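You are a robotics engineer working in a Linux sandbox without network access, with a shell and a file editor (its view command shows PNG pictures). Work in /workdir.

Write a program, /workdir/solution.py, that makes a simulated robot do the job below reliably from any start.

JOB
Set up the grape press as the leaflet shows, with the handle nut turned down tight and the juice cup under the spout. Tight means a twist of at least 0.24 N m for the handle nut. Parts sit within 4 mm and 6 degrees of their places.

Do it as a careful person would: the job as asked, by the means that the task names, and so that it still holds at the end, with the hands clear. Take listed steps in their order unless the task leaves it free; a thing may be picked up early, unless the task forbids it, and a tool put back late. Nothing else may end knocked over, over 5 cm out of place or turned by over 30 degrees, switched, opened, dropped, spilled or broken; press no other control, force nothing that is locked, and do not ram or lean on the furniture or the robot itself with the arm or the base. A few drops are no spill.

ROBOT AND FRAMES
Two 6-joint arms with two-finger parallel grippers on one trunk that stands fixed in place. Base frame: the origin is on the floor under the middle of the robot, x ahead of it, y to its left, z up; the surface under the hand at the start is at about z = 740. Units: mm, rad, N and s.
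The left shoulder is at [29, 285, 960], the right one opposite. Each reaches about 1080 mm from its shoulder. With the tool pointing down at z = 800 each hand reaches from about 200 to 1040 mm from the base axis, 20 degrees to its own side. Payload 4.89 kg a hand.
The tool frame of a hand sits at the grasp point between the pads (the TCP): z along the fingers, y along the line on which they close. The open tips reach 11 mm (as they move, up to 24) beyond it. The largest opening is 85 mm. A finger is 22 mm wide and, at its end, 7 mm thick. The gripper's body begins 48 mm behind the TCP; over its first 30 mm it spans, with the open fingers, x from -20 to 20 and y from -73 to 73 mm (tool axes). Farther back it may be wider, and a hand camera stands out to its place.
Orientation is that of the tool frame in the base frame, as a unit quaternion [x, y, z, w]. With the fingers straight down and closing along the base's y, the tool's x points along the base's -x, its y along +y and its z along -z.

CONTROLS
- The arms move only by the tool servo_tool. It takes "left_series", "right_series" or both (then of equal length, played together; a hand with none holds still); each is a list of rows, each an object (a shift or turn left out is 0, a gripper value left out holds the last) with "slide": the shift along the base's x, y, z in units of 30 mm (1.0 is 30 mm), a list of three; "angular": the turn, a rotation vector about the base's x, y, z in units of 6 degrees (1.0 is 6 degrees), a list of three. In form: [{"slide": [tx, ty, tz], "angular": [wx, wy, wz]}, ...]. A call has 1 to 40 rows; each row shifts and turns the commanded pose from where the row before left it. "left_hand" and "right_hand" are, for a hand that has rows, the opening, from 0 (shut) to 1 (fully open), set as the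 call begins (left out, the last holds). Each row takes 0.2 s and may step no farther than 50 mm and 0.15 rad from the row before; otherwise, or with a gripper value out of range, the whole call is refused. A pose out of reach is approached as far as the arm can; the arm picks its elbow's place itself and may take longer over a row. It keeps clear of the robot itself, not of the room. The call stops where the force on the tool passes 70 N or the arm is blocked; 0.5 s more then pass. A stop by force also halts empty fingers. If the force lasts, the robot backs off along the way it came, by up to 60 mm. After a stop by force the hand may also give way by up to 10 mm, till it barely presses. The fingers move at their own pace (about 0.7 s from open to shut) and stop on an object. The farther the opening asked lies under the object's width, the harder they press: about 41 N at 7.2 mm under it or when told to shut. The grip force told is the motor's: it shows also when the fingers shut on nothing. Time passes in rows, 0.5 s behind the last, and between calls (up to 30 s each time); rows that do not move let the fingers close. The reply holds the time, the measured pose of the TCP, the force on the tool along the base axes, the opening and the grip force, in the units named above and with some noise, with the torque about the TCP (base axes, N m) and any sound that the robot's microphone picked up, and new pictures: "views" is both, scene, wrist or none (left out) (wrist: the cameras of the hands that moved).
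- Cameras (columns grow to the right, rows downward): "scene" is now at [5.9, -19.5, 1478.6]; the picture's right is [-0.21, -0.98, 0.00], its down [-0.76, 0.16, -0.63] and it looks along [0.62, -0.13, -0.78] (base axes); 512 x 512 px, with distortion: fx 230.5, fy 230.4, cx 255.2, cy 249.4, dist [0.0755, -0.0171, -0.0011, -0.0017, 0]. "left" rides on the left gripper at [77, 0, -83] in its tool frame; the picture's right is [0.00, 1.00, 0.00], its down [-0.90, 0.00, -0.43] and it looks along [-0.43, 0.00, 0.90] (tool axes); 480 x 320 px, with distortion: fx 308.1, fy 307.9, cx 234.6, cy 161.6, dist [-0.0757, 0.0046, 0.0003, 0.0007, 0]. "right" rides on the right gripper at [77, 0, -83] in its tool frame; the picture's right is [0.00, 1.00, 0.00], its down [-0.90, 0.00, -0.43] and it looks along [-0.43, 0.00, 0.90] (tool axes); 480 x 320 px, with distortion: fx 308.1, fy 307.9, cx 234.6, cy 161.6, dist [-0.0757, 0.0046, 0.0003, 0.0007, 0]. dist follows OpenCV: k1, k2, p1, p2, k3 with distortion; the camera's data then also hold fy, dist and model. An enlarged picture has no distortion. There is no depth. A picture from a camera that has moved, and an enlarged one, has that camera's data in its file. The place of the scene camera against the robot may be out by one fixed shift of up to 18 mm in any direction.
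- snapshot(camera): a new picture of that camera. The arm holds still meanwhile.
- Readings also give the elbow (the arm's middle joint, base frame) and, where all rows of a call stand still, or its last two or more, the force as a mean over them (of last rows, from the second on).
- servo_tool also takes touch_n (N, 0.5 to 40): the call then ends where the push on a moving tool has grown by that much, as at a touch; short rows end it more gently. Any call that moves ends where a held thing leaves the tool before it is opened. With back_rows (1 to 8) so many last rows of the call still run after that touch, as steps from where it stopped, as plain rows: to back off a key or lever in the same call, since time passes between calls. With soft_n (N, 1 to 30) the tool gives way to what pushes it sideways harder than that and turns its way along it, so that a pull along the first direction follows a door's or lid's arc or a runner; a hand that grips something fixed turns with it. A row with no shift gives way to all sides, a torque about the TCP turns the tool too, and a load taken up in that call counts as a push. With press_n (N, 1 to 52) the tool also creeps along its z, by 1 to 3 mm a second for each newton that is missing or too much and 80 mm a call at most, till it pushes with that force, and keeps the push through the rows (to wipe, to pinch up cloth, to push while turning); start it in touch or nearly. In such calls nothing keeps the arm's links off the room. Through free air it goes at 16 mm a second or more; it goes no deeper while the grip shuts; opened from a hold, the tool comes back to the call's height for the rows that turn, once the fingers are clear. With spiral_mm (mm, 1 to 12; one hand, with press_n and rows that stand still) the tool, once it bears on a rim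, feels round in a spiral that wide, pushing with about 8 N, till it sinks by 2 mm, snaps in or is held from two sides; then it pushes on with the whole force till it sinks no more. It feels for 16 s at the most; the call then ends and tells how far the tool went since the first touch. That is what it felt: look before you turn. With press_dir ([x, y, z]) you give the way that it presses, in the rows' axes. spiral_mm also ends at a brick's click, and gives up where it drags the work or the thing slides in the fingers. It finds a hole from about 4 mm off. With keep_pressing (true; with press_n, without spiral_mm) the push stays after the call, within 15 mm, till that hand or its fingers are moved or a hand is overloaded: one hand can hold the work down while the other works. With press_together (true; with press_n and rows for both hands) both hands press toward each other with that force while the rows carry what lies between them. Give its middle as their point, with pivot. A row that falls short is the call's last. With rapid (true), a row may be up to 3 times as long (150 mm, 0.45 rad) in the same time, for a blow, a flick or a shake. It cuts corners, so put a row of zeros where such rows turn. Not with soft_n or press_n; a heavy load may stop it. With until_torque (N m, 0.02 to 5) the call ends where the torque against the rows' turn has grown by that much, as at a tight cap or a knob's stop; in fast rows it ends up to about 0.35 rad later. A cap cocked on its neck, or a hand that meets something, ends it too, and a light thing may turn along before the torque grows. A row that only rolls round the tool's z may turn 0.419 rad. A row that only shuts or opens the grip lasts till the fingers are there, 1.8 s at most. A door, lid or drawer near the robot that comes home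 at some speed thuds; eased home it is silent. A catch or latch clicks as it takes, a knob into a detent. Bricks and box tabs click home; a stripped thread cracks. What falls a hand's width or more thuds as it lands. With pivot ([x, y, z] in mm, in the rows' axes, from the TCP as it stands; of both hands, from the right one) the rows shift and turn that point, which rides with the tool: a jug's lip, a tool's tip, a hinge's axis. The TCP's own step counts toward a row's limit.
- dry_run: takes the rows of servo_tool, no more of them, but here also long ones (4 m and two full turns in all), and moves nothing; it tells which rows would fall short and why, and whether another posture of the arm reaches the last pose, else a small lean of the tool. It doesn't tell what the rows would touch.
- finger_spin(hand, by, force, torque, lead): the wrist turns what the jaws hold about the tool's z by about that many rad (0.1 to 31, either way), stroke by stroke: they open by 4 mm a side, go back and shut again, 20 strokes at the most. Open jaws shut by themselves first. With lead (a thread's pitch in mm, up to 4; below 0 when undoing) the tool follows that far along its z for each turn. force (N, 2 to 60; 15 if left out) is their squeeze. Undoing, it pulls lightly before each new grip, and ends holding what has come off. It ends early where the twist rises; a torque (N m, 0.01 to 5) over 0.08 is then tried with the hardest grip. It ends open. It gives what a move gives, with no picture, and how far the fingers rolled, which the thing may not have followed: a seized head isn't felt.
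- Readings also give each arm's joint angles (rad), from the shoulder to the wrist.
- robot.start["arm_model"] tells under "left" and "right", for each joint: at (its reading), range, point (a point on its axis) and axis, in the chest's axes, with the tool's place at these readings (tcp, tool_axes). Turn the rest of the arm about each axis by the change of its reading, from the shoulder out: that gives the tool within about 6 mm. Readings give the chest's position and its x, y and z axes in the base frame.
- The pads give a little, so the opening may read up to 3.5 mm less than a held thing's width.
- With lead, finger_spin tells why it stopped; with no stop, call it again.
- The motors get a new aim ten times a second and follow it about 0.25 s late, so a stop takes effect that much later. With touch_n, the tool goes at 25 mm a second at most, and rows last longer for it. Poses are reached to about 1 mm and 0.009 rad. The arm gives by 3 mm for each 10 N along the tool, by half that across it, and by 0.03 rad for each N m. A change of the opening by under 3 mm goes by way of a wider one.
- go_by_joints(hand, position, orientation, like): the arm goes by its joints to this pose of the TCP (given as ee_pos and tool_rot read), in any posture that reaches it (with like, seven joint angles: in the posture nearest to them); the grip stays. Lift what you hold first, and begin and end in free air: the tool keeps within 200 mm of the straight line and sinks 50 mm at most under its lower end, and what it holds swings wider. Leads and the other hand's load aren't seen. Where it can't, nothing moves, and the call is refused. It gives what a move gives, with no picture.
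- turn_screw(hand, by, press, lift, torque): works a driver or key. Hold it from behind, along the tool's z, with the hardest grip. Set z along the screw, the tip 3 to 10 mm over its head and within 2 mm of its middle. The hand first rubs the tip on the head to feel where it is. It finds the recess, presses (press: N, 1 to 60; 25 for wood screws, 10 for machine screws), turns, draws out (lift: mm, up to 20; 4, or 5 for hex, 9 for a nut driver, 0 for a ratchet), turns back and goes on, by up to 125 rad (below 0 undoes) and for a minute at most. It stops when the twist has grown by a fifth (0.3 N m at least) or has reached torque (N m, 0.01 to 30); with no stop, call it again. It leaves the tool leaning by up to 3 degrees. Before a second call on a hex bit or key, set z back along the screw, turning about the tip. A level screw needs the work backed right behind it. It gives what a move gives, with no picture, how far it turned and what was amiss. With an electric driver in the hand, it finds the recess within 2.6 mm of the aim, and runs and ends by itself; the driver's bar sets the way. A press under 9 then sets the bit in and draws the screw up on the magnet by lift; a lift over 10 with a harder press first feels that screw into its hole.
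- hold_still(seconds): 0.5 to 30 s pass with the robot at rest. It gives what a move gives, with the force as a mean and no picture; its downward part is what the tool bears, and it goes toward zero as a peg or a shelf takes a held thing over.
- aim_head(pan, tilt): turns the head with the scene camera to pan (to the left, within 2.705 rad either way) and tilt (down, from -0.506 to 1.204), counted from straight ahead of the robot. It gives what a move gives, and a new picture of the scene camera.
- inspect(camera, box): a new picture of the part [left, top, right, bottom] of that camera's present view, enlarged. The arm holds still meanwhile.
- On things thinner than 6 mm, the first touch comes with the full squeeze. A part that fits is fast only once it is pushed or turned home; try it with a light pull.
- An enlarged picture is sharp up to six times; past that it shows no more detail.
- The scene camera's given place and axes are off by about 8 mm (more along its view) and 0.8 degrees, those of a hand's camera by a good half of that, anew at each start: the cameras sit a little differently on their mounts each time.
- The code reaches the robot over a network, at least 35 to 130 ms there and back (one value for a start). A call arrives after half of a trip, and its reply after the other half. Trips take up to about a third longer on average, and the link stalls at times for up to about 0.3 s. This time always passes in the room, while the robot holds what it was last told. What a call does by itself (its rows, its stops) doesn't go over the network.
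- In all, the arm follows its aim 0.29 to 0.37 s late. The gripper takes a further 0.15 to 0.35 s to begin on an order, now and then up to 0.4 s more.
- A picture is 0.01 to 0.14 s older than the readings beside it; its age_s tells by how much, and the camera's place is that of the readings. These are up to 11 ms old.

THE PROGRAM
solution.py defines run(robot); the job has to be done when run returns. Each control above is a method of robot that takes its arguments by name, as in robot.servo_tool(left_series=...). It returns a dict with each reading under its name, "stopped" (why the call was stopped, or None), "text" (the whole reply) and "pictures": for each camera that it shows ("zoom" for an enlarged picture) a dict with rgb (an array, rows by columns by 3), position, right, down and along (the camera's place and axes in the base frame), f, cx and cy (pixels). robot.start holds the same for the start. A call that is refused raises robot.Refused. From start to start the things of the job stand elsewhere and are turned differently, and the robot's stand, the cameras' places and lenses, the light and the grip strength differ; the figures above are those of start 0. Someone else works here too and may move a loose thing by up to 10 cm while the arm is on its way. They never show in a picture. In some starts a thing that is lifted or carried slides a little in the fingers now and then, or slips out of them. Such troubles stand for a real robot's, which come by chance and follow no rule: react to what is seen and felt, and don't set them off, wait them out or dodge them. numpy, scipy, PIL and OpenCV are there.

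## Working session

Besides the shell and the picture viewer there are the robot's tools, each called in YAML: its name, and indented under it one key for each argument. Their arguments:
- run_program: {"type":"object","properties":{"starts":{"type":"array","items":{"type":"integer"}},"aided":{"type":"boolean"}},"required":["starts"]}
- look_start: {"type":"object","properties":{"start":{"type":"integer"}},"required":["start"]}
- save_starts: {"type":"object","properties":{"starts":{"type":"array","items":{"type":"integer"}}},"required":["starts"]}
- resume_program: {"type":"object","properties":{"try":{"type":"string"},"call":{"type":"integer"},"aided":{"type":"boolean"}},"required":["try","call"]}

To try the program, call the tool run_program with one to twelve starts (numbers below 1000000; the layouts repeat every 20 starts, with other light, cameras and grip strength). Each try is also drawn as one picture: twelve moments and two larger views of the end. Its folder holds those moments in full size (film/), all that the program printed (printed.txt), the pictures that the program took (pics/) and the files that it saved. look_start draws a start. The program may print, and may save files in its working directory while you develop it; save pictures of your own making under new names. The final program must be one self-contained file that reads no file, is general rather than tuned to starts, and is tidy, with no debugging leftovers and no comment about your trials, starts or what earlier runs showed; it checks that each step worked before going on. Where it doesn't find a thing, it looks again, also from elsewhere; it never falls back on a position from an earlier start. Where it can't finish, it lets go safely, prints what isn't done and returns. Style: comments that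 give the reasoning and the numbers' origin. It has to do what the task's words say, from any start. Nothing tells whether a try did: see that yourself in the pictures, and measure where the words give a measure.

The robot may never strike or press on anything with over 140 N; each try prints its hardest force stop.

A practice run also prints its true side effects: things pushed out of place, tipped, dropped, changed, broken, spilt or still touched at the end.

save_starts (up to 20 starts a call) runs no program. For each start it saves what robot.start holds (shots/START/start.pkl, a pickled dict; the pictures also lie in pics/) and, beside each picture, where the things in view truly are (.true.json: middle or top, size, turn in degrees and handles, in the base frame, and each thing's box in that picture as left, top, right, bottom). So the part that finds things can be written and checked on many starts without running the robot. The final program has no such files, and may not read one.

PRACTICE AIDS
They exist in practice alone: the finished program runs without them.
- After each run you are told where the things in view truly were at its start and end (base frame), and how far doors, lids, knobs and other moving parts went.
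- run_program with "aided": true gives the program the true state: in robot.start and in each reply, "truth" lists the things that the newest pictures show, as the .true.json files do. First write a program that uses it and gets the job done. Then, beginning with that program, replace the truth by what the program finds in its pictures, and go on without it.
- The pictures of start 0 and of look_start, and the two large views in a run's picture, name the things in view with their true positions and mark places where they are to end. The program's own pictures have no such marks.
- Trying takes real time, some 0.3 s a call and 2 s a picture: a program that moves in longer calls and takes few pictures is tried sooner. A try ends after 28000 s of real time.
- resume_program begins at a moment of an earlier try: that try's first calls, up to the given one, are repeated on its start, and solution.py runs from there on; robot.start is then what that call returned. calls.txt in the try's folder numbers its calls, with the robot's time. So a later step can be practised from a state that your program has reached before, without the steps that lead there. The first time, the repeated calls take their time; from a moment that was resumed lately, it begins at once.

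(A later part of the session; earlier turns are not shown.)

run_program:
  starts: [510,511,512,513,514,515,516,517,518,519]

```text
start 510: the program ran to its end; ended at 1098 s after 495 calls; force stops 0; side effects: none; picture: runs/051_start510/film.png
truly, at the start (base frame, mm): strainer disc middle [598.0, 152.0, 752.0], turned -101.0 degrees; pressing plate middle [648.0, -320.0, 771.0], turned 175.0 degrees; oak spacer middle [865.0, 245.0, 755.0], turned 120.0 degrees; oak spacer middle [614.0, -58.0, 755.0], turned 90.0 degrees; thrust washer middle [538.0, -355.0, 744.0], turned 117.0 degrees; oak stave middle [695.0, 151.0, 801.0], turned -180.0 degrees; oak stave middle [735.0, 151.0, 801.0], turned -180.0 degrees; oak stave middle [775.0, 151.0, 801.0], turned -180.0 degrees; oak stave middle [815.0, 151.0, 801.0], turned -180.0 degrees; oak stave middle [855.0, 151.0, 801.0], turned -180.0 degrees; oak stave middle [695.0, 99.0, 801.0], turned -180.0 degrees; oak stave middle [735.0, 99.0, 801.0], turned -180.0 degrees; oak stave middle [775.0, 99.0, 801.0], turned -180.0 degrees; oak stave middle [815.0, 99.0, 801.0], turned -180.0 degrees; oak stave middle [855.0, 99.0, 801.0], turned -180.0 degrees; basket hoop middle [804.0, -371.0, 751.0], turned 175.0 degrees
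truly, at the end (base frame, mm): strainer disc middle [779.0, -90.0, 812.0], turned -132.0 degrees; pressing plate middle [779.0, -90.0, 855.0], turned -175.0 degrees; oak spacer middle [779.0, -90.0, 931.0], turned 79.0 degrees; oak spacer middle [780.0, -89.0, 901.0], turned 90.0 degrees; thrust washer middle [780.0, -90.0, 950.0], turned 146.0 degrees; oak stave middle [815.0, -137.0, 855.0], turned -144.0 degrees; oak stave middle [836.0, -72.0, 855.0], turned 108.0 degrees; oak stave middle [780.0, -149.0, 855.0], turned 180.0 degrees; oak stave middle [724.0, -108.0, 855.0], turned 108.0 degrees; oak stave middle [814.0, -43.0, 855.0], turned 144.0 degrees; oak stave middle [836.0, -108.0, 855.0], turned -108.0 degrees; oak stave middle [724.0, -72.0, 855.0], turned 72.0 degrees; oak stave middle [745.0, -42.0, 855.0], turned -144.0 degrees; oak stave middle [745.0, -138.0, 855.0], turned 144.0 degrees; basket hoop middle [779.0, -91.0, 901.0], turned -130.0 degrees; juice cup middle [655.0, -90.0, 761.0], turned -3.0 degrees
The handle nut holds 0.63 N m.
The press is set up.

start 511: the program ran to its end; ended at 1148 s after 521 calls; force stops 0; side effects: none; picture: runs/051_start511/film.png
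truly, at the start (base frame, mm): strainer disc middle [489.0, 137.0, 752.0], turned 175.0 degrees; pressing plate middle [561.0, -323.0, 771.0], turned 106.0 degrees; oak spacer middle [464.0, 32.0, 755.0], turned 115.0 degrees; oak spacer middle [488.0, -59.0, 755.0], turned 104.0 degrees; thrust washer middle [438.0, -138.0, 744.0], turned 20.0 degrees; oak stave middle [588.0, 197.0, 801.0], turned 178.0 degrees; oak stave middle [628.0, 195.0, 801.0], turned 178.0 degrees; oak stave middle [668.0, 194.0, 801.0], turned 178.0 degrees; oak stave middle [708.0, 192.0, 801.0], turned 178.0 degrees; oak stave middle [748.0, 191.0, 801.0], turned 178.0 degrees; oak stave middle [586.0, 145.0, 801.0], turned 178.0 degrees; oak stave middle [626.0, 144.0, 801.0], turned 178.0 degrees; oak stave middle [666.0, 142.0, 801.0], turned 178.0 degrees; oak stave middle [706.0, 140.0, 801.0], turned 178.0 degrees; oak stave middle [746.0, 139.0, 801.0], turned 178.0 degrees; basket hoop middle [715.0, -317.0, 751.0], turned 85.0 degrees
truly, at the end (base frame, mm): strainer disc middle [679.0, -90.0, 812.0], turned 166.0 degrees; pressing plate middle [680.0, -90.0, 855.0], turned 134.0 degrees; oak spacer middle [680.0, -90.0, 901.0], turned 94.0 degrees; oak spacer middle [680.0, -91.0, 931.0], turned 95.0 degrees; thrust washer middle [680.0, -90.0, 950.0], turned 20.0 degrees; oak stave middle [645.0, -43.0, 855.0], turned -144.0 degrees; oak stave middle [624.0, -108.0, 855.0], turned 108.0 degrees; oak stave middle [680.0, -149.0, 855.0], turned -180.0 degrees; oak stave middle [645.0, -137.0, 855.0], turned 144.0 degrees; oak stave middle [715.0, -137.0, 855.0], turned -144.0 degrees; oak stave middle [624.0, -72.0, 855.0], turned -108.0 degrees; oak stave middle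 [736.0, -72.0, 855.0], turned -72.0 degrees; oak stave middle [680.0, -31.0, 855.0], turned 180.0 degrees; oak stave middle [714.0, -43.0, 855.0], turned 144.0 degrees; basket hoop middle [678.0, -91.0, 901.0], turned 100.0 degrees; juice cup middle [554.0, -90.0, 761.0], turned 90.0 degrees
strainer disc: the fingers have closed on less than they held
oak spacer: the fingers have closed on less than they held
The handle nut holds 0.61 N m.
The press is set up.

start 512: the program ran to its end; ended at 1069 s after 483 calls; force stops 0; side effects: none; picture: runs/051_start512/film.png
truly, at the start (base frame, mm): strainer disc middle [587.0, 209.0, 752.0], turned 86.0 degrees; pressing plate middle [645.0, -289.0, 771.0], turned 96.0 degrees; oak spacer middle [581.0, 113.0, 755.0], turned 81.0 degrees; oak spacer middle [567.0, 5.0, 755.0], turned -83.0 degrees; thrust washer middle [609.0, -60.0, 744.0], turned 18.0 degrees; oak stave middle [715.0, 261.0, 801.0], turned 155.0 degrees; oak stave middle [751.0, 244.0, 801.0], turned 155.0 degrees; oak stave middle [787.0, 228.0, 801.0], turned 155.0 degrees; oak stave middle [824.0, 211.0, 801.0], turned 155.0 degrees; oak stave middle [860.0, 194.0, 801.0], turned 155.0 degrees; oak stave middle [693.0, 214.0, 801.0], turned 155.0 degrees; oak stave middle [729.0, 197.0, 801.0], turned 155.0 degrees; oak stave middle [766.0, 180.0, 801.0], turned 155.0 degrees; oak stave middle [802.0, 164.0, 801.0], turned 155.0 degrees; oak stave middle [838.0, 147.0, 801.0], turned 155.0 degrees; basket hoop middle [846.0, -255.0, 751.0], turned 90.0 degrees
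truly, at the end (base frame, mm): pressing plate middle [781.0, -40.0, 855.0], turned 115.0 degrees; oak spacer middle [780.0, -40.0, 931.0], turned 63.0 degrees; oak spacer middle [780.0, -40.0, 901.0], turned -93.0 degrees; oak stave middle [815.0, -87.0, 855.0], turned -144.0 degrees; oak stave middle [836.0, -21.0, 855.0], turned 108.0 degrees; oak stave middle [724.0, -58.0, 855.0], turned 108.0 degrees; oak stave middle [814.0, 8.0, 855.0], turned 144.0 degrees; oak stave middle [745.0, -87.0, 855.0], turned 144.0 degrees; oak stave middle [836.0, -58.0, 855.0], turned -108.0 degrees; oak stave middle [724.0, -21.0, 855.0], turned 72.0 degrees; oak stave middle [745.0, 8.0, 855.0], turned -144.0 degrees; oak stave middle [780.0, 19.0, 855.0], turned 180.0 degrees; oak stave middle [780.0, -99.0, 855.0], turned -180.0 degrees; basket hoop middle [779.0, -41.0, 901.0], turned 102.0 degrees; juice cup middle [655.0, -40.0, 761.0], turned 105.0 degrees; handle nut middle [780.0, -40.0, 965.0], turned -17.0 degrees
The handle nut holds 0.56 N m.
The press is set up.

start 513: the program ran to its end; ended at 1121 s after 496 calls; force stops 0; side effects: none; picture: runs/051_start513/film.png
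truly, at the start (base frame, mm): strainer disc middle [616.0, 216.0, 752.0], turned 134.0 degrees; pressing plate middle [714.0, -206.0, 771.0], turned 84.0 degrees; oak spacer middle [854.0, 352.0, 755.0], turned -110.0 degrees; oak spacer middle [585.0, 59.0, 755.0], turned -151.0 degrees; thrust washer middle [616.0, -37.0, 744.0], turned 45.0 degrees; oak stave middle [726.0, 265.0, 801.0], turned 175.0 degrees; oak stave middle [766.0, 261.0, 801.0], turned 175.0 degrees; oak stave middle [806.0, 257.0, 801.0], turned 175.0 degrees; oak stave middle [846.0, 253.0, 801.0], turned 175.0 degrees; oak stave middle [886.0, 249.0, 801.0], turned 175.0 degrees; oak stave middle [721.0, 213.0, 801.0], turned 175.0 degrees; oak stave middle [761.0, 209.0, 801.0], turned 175.0 degrees; oak stave middle [801.0, 205.0, 801.0], turned 175.0 degrees; oak stave middle [841.0, 201.0, 801.0], turned 175.0 degrees; oak stave middle [881.0, 198.0, 801.0], turned 175.0 degrees; basket hoop middle [865.0, -189.0, 751.0], turned 81.0 degrees
truly, at the end (base frame, mm): pressing plate middle [830.0, 10.0, 855.0], turned 104.0 degrees; oak spacer middle [830.0, 11.0, 931.0], turned -151.0 degrees; oak spacer middle [830.0, 11.0, 901.0], turned -162.0 degrees; thrust washer middle [830.0, 10.0, 950.0], turned 54.0 degrees; oak stave middle [865.0, -38.0, 855.0], turned -144.0 degrees; oak stave middle [886.0, 29.0, 855.0], turned 108.0 degrees; oak stave middle [774.0, -8.0, 855.0], turned 109.0 degrees; oak stave middle [864.0, 58.0, 855.0], turned 144.0 degrees; oak stave middle [795.0, -38.0, 855.0], turned 144.0 degrees; oak stave middle [886.0, -8.0, 855.0], turned -108.0 degrees; oak stave middle [774.0, 28.0, 855.0], turned -108.0 degrees; oak stave middle [795.0, 58.0,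 855.0], turned -144.0 degrees; oak stave middle [830.0, -49.0, 855.0], turned -180.0 degrees; oak stave middle [830.0, 69.0, 855.0], turned -180.0 degrees; basket hoop middle [830.0, 10.0, 901.0], turned 87.0 degrees; juice cup middle [704.0, 10.0, 761.0], turned 105.0 degrees
The handle nut holds 0.56 N m.
The press is set up.

start 514: the program ran to its end; ended at 1058 s after 477 calls; force stops 0; side effects: none; picture: runs/051_start514/film.png
truly, at the start (base frame, mm): strainer disc middle [571.0, 46.0, 752.0], turned 90.0 degrees; pressing plate middle [661.0, -409.0, 771.0], turned 86.0 degrees; oak spacer middle [608.0, -61.0, 755.0], turned 100.0 degrees; oak spacer middle [606.0, -148.0, 755.0], turned 64.0 degrees; thrust washer middle [596.0, -242.0, 744.0], turned -1.0 degrees; oak stave middle [725.0, 28.0, 801.0], turned 171.0 degrees; oak stave middle [764.0, 21.0, 801.0], turned 171.0 degrees; oak stave middle [804.0, 15.0, 801.0], turned 171.0 degrees; oak stave middle [843.0, 9.0, 801.0], turned 171.0 degrees; oak stave middle [883.0, 3.0, 801.0], turned 171.0 degrees; oak stave middle [717.0, -24.0, 801.0], turned 171.0 degrees; oak stave middle [756.0, -30.0, 801.0], turned 171.0 degrees; oak stave middle [796.0, -36.0, 801.0], turned 171.0 degrees; oak stave middle [835.0, -42.0, 801.0], turned 171.0 degrees; oak stave middle [875.0, -48.0, 801.0], turned 171.0 degrees; basket hoop middle [848.0, -394.0, 751.0], turned 86.0 degrees
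truly, at the end (base frame, mm): strainer disc middle [780.0, -190.0, 812.0], turned 70.0 degrees; pressing plate middle [780.0, -190.0, 855.0], turned 107.0 degrees; oak spacer middle [780.0, -190.0, 931.0], turned 89.0 degrees; oak spacer middle [780.0, -189.0, 901.0], turned 63.0 degrees; thrust washer middle [780.0, -190.0, 950.0], turned 39.0 degrees; oak stave middle [724.0, -208.0, 855.0], turned 108.0 degrees; oak stave middle [724.0, -172.0, 855.0], turned -108.0 degrees; oak stave middle [745.0, -238.0, 855.0], turned 144.0 degrees; oak stave middle [745.0, -142.0, 855.0], turned -144.0 degrees; oak stave middle [780.0, -249.0, 855.0], turned 180.0 degrees; oak stave middle [836.0, -172.0, 855.0], turned 108.0 degrees; oak stave middle [836.0, -208.0, 855.0], turned -108.0 degrees; oak stave middle [814.0, -143.0, 855.0], turned 144.0 degrees; oak stave middle [814.0, -238.0, 855.0], turned -144.0 degrees; oak stave middle [780.0, -131.0, 855.0], turned 180.0 degrees; basket hoop middle [779.0, -191.0, 901.0], turned 102.0 degrees
The handle nut holds 0.65 N m.
The press is set up.

start 515: the program ran to its end; ended at 1091 s after 487 calls; force stops 0; side effects: none; picture: runs/051_start515/film.png
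truly, at the start (base frame, mm): strainer disc middle [453.0, 159.0, 752.0], turned 91.0 degrees; pressing plate middle [478.0, -334.0, 771.0], turned 104.0 degrees; oak spacer middle [430.0, 53.0, 755.0], turned 103.0 degrees; oak spacer middle [510.0, 50.0, 755.0], turned 100.0 degrees; thrust washer middle [423.0, -116.0, 744.0], turned -75.0 degrees; oak stave middle [568.0, 173.0, 801.0], turned -173.0 degrees; oak stave middle [607.0, 178.0, 801.0], turned -173.0 degrees; oak stave middle [647.0, 183.0, 801.0], turned -173.0 degrees; oak stave middle [687.0, 188.0, 801.0], turned -173.0 degrees; oak stave middle [726.0, 193.0, 801.0], turned -173.0 degrees; oak stave middle [574.0, 122.0, 801.0], turned -173.0 degrees; oak stave middle [614.0, 127.0, 801.0], turned -173.0 degrees; oak stave middle [654.0, 132.0, 801.0], turned -173.0 degrees; oak stave middle [693.0, 137.0, 801.0], turned -173.0 degrees; oak stave middle [733.0, 142.0, 801.0], turned -173.0 degrees; basket hoop middle [679.0, -301.0, 751.0], turned 74.0 degrees
truly, at the end (base frame, mm): strainer disc middle [630.0, -90.0, 812.0], turned 61.0 degrees; pressing plate middle [629.0, -90.0, 855.0], turned 125.0 degrees; oak spacer middle [629.0, -89.0, 901.0], turned 83.0 degrees; oak spacer middle [631.0, -90.0, 931.0], turned 90.0 degrees; oak stave middle [665.0, -137.0, 855.0], turned -144.0 degrees; oak stave middle [686.0, -108.0, 855.0], turned -108.0 degrees; oak stave middle [630.0, -148.0, 855.0], turned 180.0 degrees; oak stave middle [686.0, -72.0, 855.0], turned -72.0 degrees; oak stave middle [595.0, -137.0, 855.0], turned 144.0 degrees; oak stave middle [574.0, -72.0, 855.0], turned -108.0 degrees; oak stave middle [595.0, -42.0, 855.0], turned -144.0 degrees; oak stave middle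 [574.0, -108.0, 855.0], turned -72.0 degrees; oak stave middle [665.0, -42.0, 855.0], turned 144.0 degrees; basket hoop middle [630.0, -90.0, 901.0], turned 87.0 degrees; juice cup middle [504.0, -90.0, 761.0], turned -148.0 degrees; handle nut middle [630.0, -90.0, 965.0], turned -17.0 degrees
The handle nut holds 0.59 N m.
The press is set up.

start 516: the program ran to its end; ended at 1053 s after 456 calls; force stops 0; side effects: none; picture: runs/051_start516/film.png
truly, at the start (base frame, mm): strainer disc middle [464.0, 103.0, 752.0], turned -12.0 degrees; pressing plate middle [563.0, -356.0, 771.0], turned 92.0 degrees; oak spacer middle [460.0, 1.0, 755.0], turned 95.0 degrees; oak spacer middle [442.0, -107.0, 755.0], turned 64.0 degrees; thrust washer middle [518.0, -105.0, 744.0], turned -86.0 degrees; oak stave middle [627.0, 172.0, 801.0], turned 144.0 degrees; oak stave middle [660.0, 148.0, 801.0], turned 144.0 degrees; oak stave middle [692.0, 125.0, 801.0], turned 144.0 degrees; oak stave middle [724.0, 101.0, 801.0], turned 144.0 degrees; oak stave middle [757.0, 78.0, 801.0], turned 144.0 degrees; oak stave middle [597.0, 130.0, 801.0], turned 144.0 degrees; oak stave middle [629.0, 106.0, 801.0], turned 144.0 degrees; oak stave middle [661.0, 83.0, 801.0], turned 144.0 degrees; oak stave middle [694.0, 59.0, 801.0], turned 144.0 degrees; oak stave middle [726.0, 36.0, 801.0], turned 144.0 degrees; basket hoop middle [720.0, -354.0, 751.0], turned 91.0 degrees
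truly, at the end (base frame, mm): strainer disc middle [680.0, -139.0, 812.0], turned -32.0 degrees; pressing plate middle [680.0, -140.0, 855.0], turned 105.0 degrees; oak spacer middle [679.0, -140.0, 931.0], turned 75.0 degrees; oak spacer middle [680.0, -140.0, 901.0], turned 54.0 degrees; thrust washer middle [679.0, -140.0, 950.0], turned -65.0 degrees; oak stave middle [645.0, -92.0, 855.0], turned -144.0 degrees; oak stave middle [624.0, -158.0, 855.0], turned 108.0 degrees; oak stave middle [680.0, -199.0, 855.0], turned -180.0 degrees; oak stave middle [646.0, -188.0, 855.0], turned 144.0 degrees; oak stave middle [715.0, -187.0, 855.0], turned -144.0 degrees; oak stave middle [624.0, -122.0, 855.0], turned -107.0 degrees; oak stave middle [735.0, -122.0, 855.0], turned 108.0 degrees; oak stave middle [680.0, -81.0, 855.0], turned 179.0 degrees; basket hoop middle [678.0, -141.0, 902.0], turned 107.0 degrees; juice cup middle [554.0, -140.0, 761.0], turned 91.0 degrees; handle nut middle [680.0, -140.0, 965.0], turned 154.0 degrees
The handle nut holds 0.59 N m.
The press is set up.

start 517: the program ran to its end; ended at 1138 s after 495 calls; force stops 0; side effects: none; picture: runs/051_start517/film.png
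truly, at the start (base frame, mm): strainer disc middle [594.0, 261.0, 752.0], turned 41.0 degrees; pressing plate middle [647.0, -215.0, 771.0], turned 99.0 degrees; oak spacer middle [619.0, -23.0, 755.0], turned -89.0 degrees; oak spacer middle [591.0, 56.0, 755.0], turned 101.0 degrees; thrust washer middle [611.0, 139.0, 744.0], turned -129.0 degrees; oak stave middle [719.0, 290.0, 801.0], turned 167.0 degrees; oak stave middle [758.0, 281.0, 801.0], turned 167.0 degrees; oak stave middle [797.0, 272.0, 801.0], turned 167.0 degrees; oak stave middle [836.0, 264.0, 801.0], turned 167.0 degrees; oak stave middle [875.0, 255.0, 801.0], turned 167.0 degrees; oak stave middle [708.0, 239.0, 801.0], turned 167.0 degrees; oak stave middle [747.0, 230.0, 801.0], turned 167.0 degrees; oak stave middle [786.0, 222.0, 801.0], turned 167.0 degrees; oak stave middle [825.0, 213.0, 801.0], turned 167.0 degrees; oak stave middle [864.0, 204.0, 801.0], turned 167.0 degrees; basket hoop middle [822.0, -183.0, 751.0], turned 98.0 degrees
truly, at the end (base frame, mm): pressing plate middle [780.0, 10.0, 855.0], turned 117.0 degrees; oak spacer middle [781.0, 10.0, 931.0], turned -149.0 degrees; oak spacer middle [780.0, 11.0, 901.0], turned 91.0 degrees; oak stave middle [815.0, -38.0, 855.0], turned -144.0 degrees; oak stave middle [836.0, 28.0, 855.0], turned 108.0 degrees; oak stave middle [724.0, -8.0, 855.0], turned 108.0 degrees; oak stave middle [814.0, 58.0, 855.0], turned 144.0 degrees; oak stave middle [746.0, -38.0, 855.0], turned 144.0 degrees; oak stave middle [836.0, -8.0, 855.0], turned -108.0 degrees; oak stave middle [724.0, 28.0, 855.0], turned 72.0 degrees; oak stave middle [745.0, 58.0, 855.0], turned -144.0 degrees; oak stave middle [780.0, -49.0, 855.0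], turned 180.0 degrees; basket hoop middle [779.0, 9.0, 901.0], turned 103.0 degrees; juice cup middle [656.0, 9.0, 761.0], turned 146.0 degrees; handle nut middle [780.0, 10.0, 965.0], turned 161.0 degrees; swan spout middle [595.0, -462.0, 753.0], turned 153.0 degrees
strainer disc: the fingers shut to 0 mm, not to 24 mm
The handle nut holds 0.68 N m.
The press is set up.

start 518: the program ran to its end; ended at 1049 s after 471 calls; force stops 0; side effects: none; picture: runs/051_start518/film.png
truly, at the start (base frame, mm): strainer disc middle [423.0, 180.0, 752.0], turned 89.0 degrees; pressing plate middle [494.0, -327.0, 771.0], turned 85.0 degrees; oak spacer middle [490.0, 54.0, 755.0], turned -106.0 degrees; oak spacer middle [423.0, -60.0, 755.0], turned 86.0 degrees; thrust washer middle [400.0, -145.0, 744.0], turned 157.0 degrees; oak stave middle [535.0, 183.0, 801.0], turned -179.0 degrees; oak stave middle [575.0, 183.0, 801.0], turned -179.0 degrees; oak stave middle [615.0, 184.0, 801.0], turned -179.0 degrees; oak stave middle [655.0, 185.0, 801.0], turned -179.0 degrees; oak stave middle [695.0, 186.0, 801.0], turned -179.0 degrees; oak stave middle [536.0, 131.0, 801.0], turned -179.0 degrees; oak stave middle [576.0, 131.0, 801.0], turned -179.0 degrees; oak stave middle [616.0, 132.0, 801.0], turned -179.0 degrees; oak stave middle [656.0, 133.0, 801.0], turned -179.0 degrees; oak stave middle [696.0, 134.0, 801.0], turned -179.0 degrees; basket hoop middle [649.0, -299.0, 751.0], turned 170.0 degrees
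truly, at the end (base frame, mm): strainer disc middle [631.0, -90.0, 812.0], turned 40.0 degrees; pressing plate middle [630.0, -90.0, 855.0], turned 95.0 degrees; oak spacer middle [630.0, -91.0, 931.0], turned -126.0 degrees; oak spacer middle [631.0, -90.0, 901.0], turned 56.0 degrees; thrust washer middle [630.0, -90.0, 950.0], turned 176.0 degrees; oak stave middle [665.0, -138.0, 855.0], turned -144.0 degrees; oak stave middle [686.0, -72.0, 855.0], turned 108.0 degrees; oak stave middle [630.0, -149.0, 855.0], turned 180.0 degrees; oak stave middle [665.0, -43.0, 855.0], turned 144.0 degrees; oak stave middle [574.0, -72.0, 855.0], turned -108.0 degrees; oak stave middle [595.0, -42.0, 855.0], turned -144.0 degrees; oak stave middle [574.0, -108.0, 855.0], turned 108.0 degrees; oak stave middle [630.0, -31.0, 855.0], turned 180.0 degrees; oak stave middle [595.0, -137.0, 855.0], turned 144.0 degrees; basket hoop middle [629.0, -91.0, 901.0], turned -174.0 degrees; juice cup middle [504.0, -90.0, 761.0], turned -16.0 degrees
oak spacer: the fingers have closed on less than they held
The handle nut holds 0.56 N m.
The press is set up.

start 519: the program ran to its end; ended at 1077 s after 489 calls; force stops 0; side effects: none; picture: runs/051_start519/film.png
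truly, at the start (base frame, mm): strainer disc middle [634.0, 138.0, 752.0], turned -169.0 degrees; pressing plate middle [715.0, -323.0, 771.0], turned 86.0 degrees; oak spacer middle [617.0, 23.0, 755.0], turned -35.0 degrees; oak spacer middle [620.0, -58.0, 755.0], turned 92.0 degrees; thrust washer middle [605.0, -124.0, 744.0], turned -42.0 degrees; oak stave middle [767.0, 101.0, 801.0], turned 179.0 degrees; oak stave middle [807.0, 100.0, 801.0], turned 179.0 degrees; oak stave middle [847.0, 99.0, 801.0], turned 179.0 degrees; oak stave middle [887.0, 98.0, 801.0], turned 179.0 degrees; oak stave middle [927.0, 98.0, 801.0], turned 179.0 degrees; oak stave middle [766.0, 49.0, 801.0], turned 179.0 degrees; oak stave middle [806.0, 48.0, 801.0], turned 179.0 degrees; oak stave middle [846.0, 47.0, 801.0], turned 179.0 degrees; oak stave middle [886.0, 46.0, 801.0], turned 179.0 degrees; oak stave middle [926.0, 46.0, 801.0], turned 179.0 degrees; basket hoop middle [871.0, -302.0, 751.0], turned 96.0 degrees
truly, at the end (base frame, mm): strainer disc middle [831.0, -90.0, 812.0], turned 170.0 degrees; pressing plate middle [830.0, -90.0, 855.0], turned 105.0 degrees; oak spacer middle [830.0, -91.0, 901.0], turned -35.0 degrees; oak spacer middle [830.0, -89.0, 931.0], turned 82.0 degrees; oak stave middle [886.0, -108.0, 855.0], turned -108.0 degrees; oak stave middle [886.0, -72.0, 855.0], turned 108.0 degrees; oak stave middle [795.0, -42.0, 855.0], turned -144.0 degrees; oak stave middle [830.0, -31.0, 855.0], turned 180.0 degrees; oak stave middle [796.0, -138.0, 855.0], turned 144.0 degrees; oak stave middle [865.0, -137.0, 855.0], turned -144.0 degrees; oak stave middle [774.0, -72.0, 855.0], turned -108.0 degrees; oak stave middle [830.0, -149.0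, 855.0], turned -180.0 degrees; oak stave middle [774.0, -108.0, 855.0], turned 108.0 degrees; oak stave middle [864.0, -42.0, 855.0], turned 144.0 degrees; basket hoop middle [829.0, -91.0, 901.0], turned 103.0 degrees; juice cup middle [705.0, -90.0, 761.0], turned 94.0 degrees
The handle nut holds 0.70 N m.
The press is set up.
```

```bash
cd /workdir; md5sum solution.py; cat dev/ends.py; python dev/ends.py 'runs/051_start*'; ls runs/051_start510; grep -il "lean" runs/051_start*/calls.txt runs/051_start*/printed.txt
```

```text
a70bb0521b093ac0c1083a2cdf29add3  solution.py
import sys,glob,cv2,numpy as np
ims=[]
for d in sorted(glob.glob(sys.argv[1])):
    fs=sorted(glob.glob(d+'/pics/*.png'))
    for f in (fs[-3],fs[-1]) if len(sys.argv)<3 else [fs[int(i)] for i in sys.argv[2].split(',')]:
        im=cv2.resize(cv2.imread(f),(390,260),interpolation=cv2.INTER_AREA)[::-1,::-1].copy()
        cv2.putText(im,d[-3:]+' '+f.split('/')[-1][:-4],(4,16),0,0.5,(0,255,255),1); ims.append(im)
while len(ims)%4: ims.append(ims[0]*0)
cv2.imwrite('/workdir/tmp/a.png',np.vstack([np.hstack(ims[i:i+4]) for i in range(0,len(ims),4)]))
calls.txt
film
film.png
pics
printed.txt
solution.py
```

View /workdir/tmp/a.png

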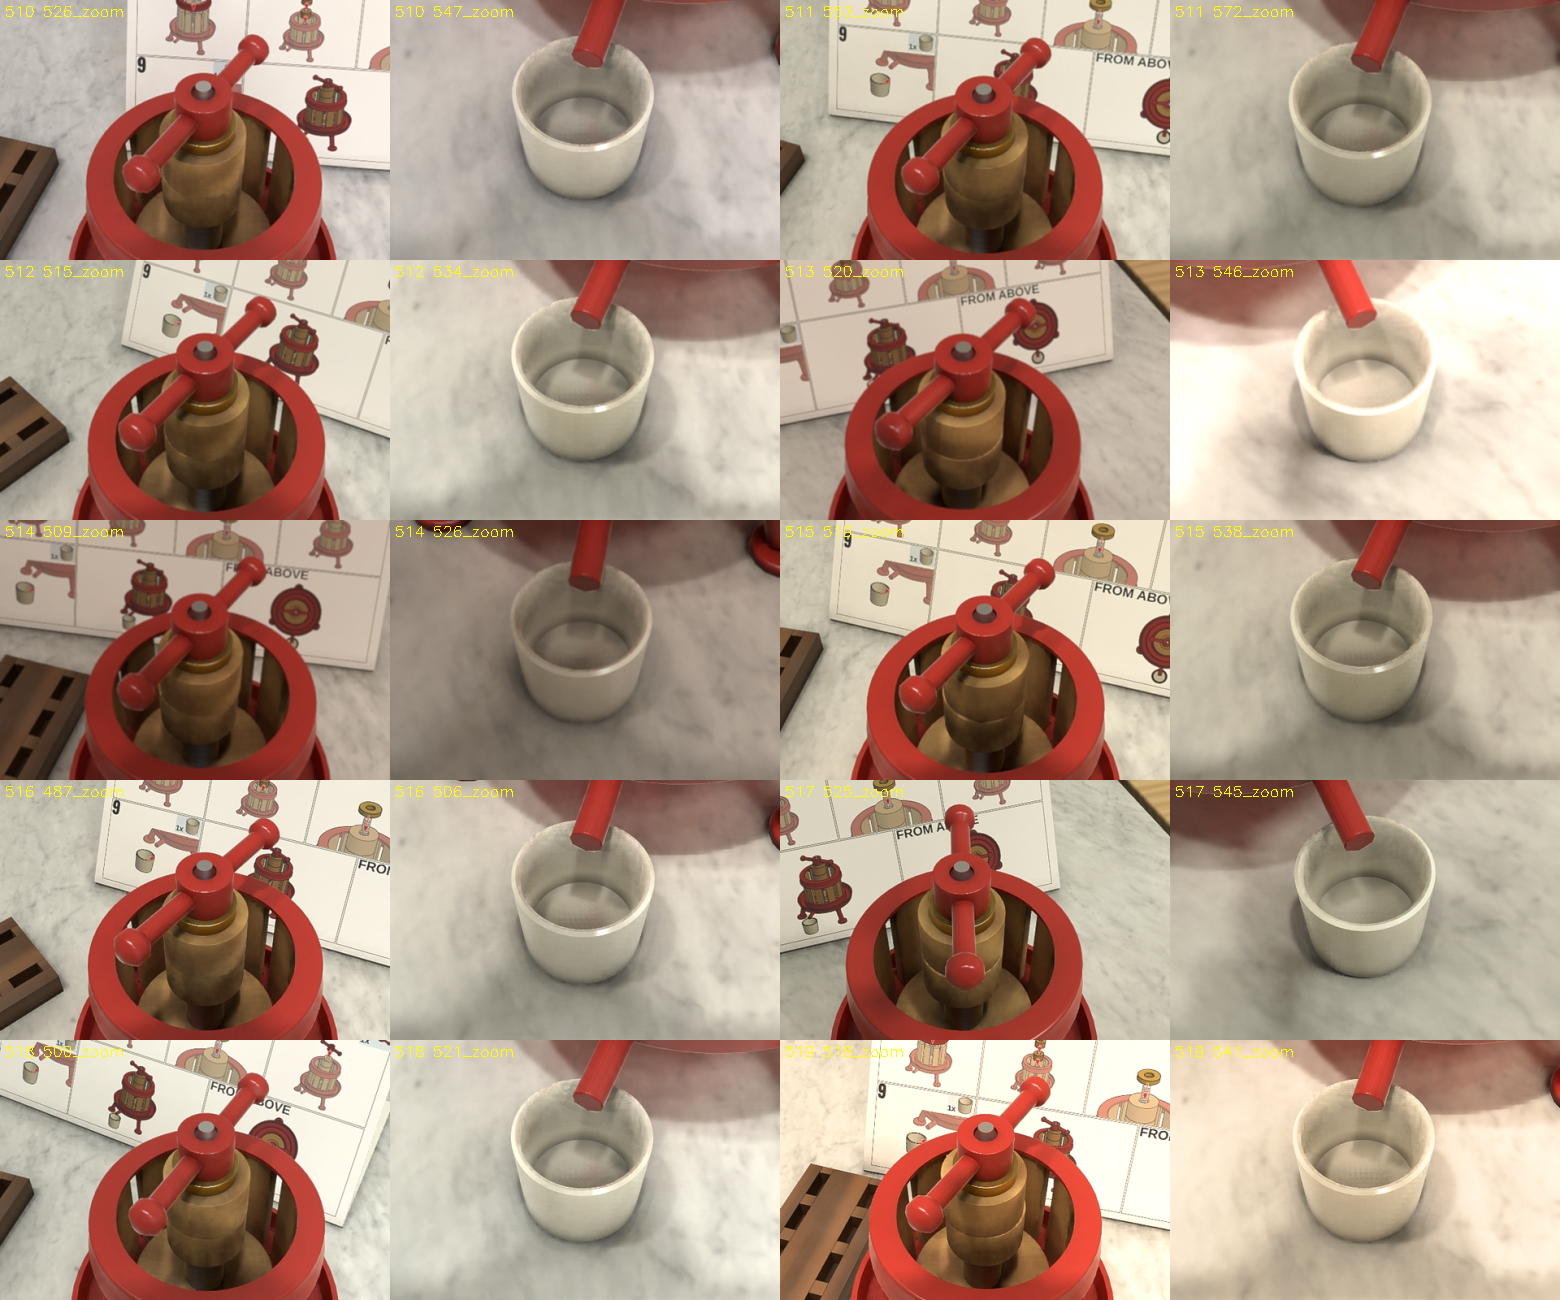

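```bash
cd /workdir; ls runs/051_start510/film; cat > dev/lastview.py <<'E'
import sys,glob,cv2,numpy as np
# the wide hand-camera picture taken when the hoop is checked / last stave pictures
ims=[]
for d in sorted(glob.glob(sys.argv[1])):
    f=sorted(glob.glob(d+'/film/*'))[-1]
    im=cv2.imread(f); h,w=im.shape[:2]
    im=cv2.resize(im[int(h*.28):int(h*.60),int(w*.22):int(w*.78)],(520,297),interpolation=cv2.INTER_CUBIC)
    cv2.putText(im,d[-3:]+' '+f.split('/')[-1],(4,16),0,0.5,(0,255,255),1); ims.append(im)
while len(ims)%3: ims.append(ims[0]*0)
cv2.imwrite('/workdir/tmp/b.png',np.vstack([np.hstack(ims[i:i+3]) for i in range(0,len(ims),3)]))
E
python dev/lastview.py 'runs/051_start*'; for s in 511 517 518; do cat runs/051_start$s/printed.txt; done; head -5 runs/051_start511/calls.txt
```

```text
00_0s.png
01_36s.png
02_82s.png
03_117s.png
04_176s.png
05_256s.png
06_361s.png
07_509s.png
08_704s.png
09_823s.png
10_966s.png
11_1098s.png
strainer disc: the fingers have closed on less than they held
oak spacer: the fingers have closed on less than they held
The handle nut holds 0.61 N m.
The press is set up.
strainer disc: the fingers shut to 0 mm, not to 24 mm
The handle nut holds 0.68 N m.
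The press is set up.
oak spacer: the fingers have closed on less than they held
The handle nut holds 0.56 N m.
The press is set up.
1 3.5 s servo_tool
2 6.0 s servo_tool
3 6.0 s snapshot
4 10.1 s servo_tool
5 10.1 s inspect
```

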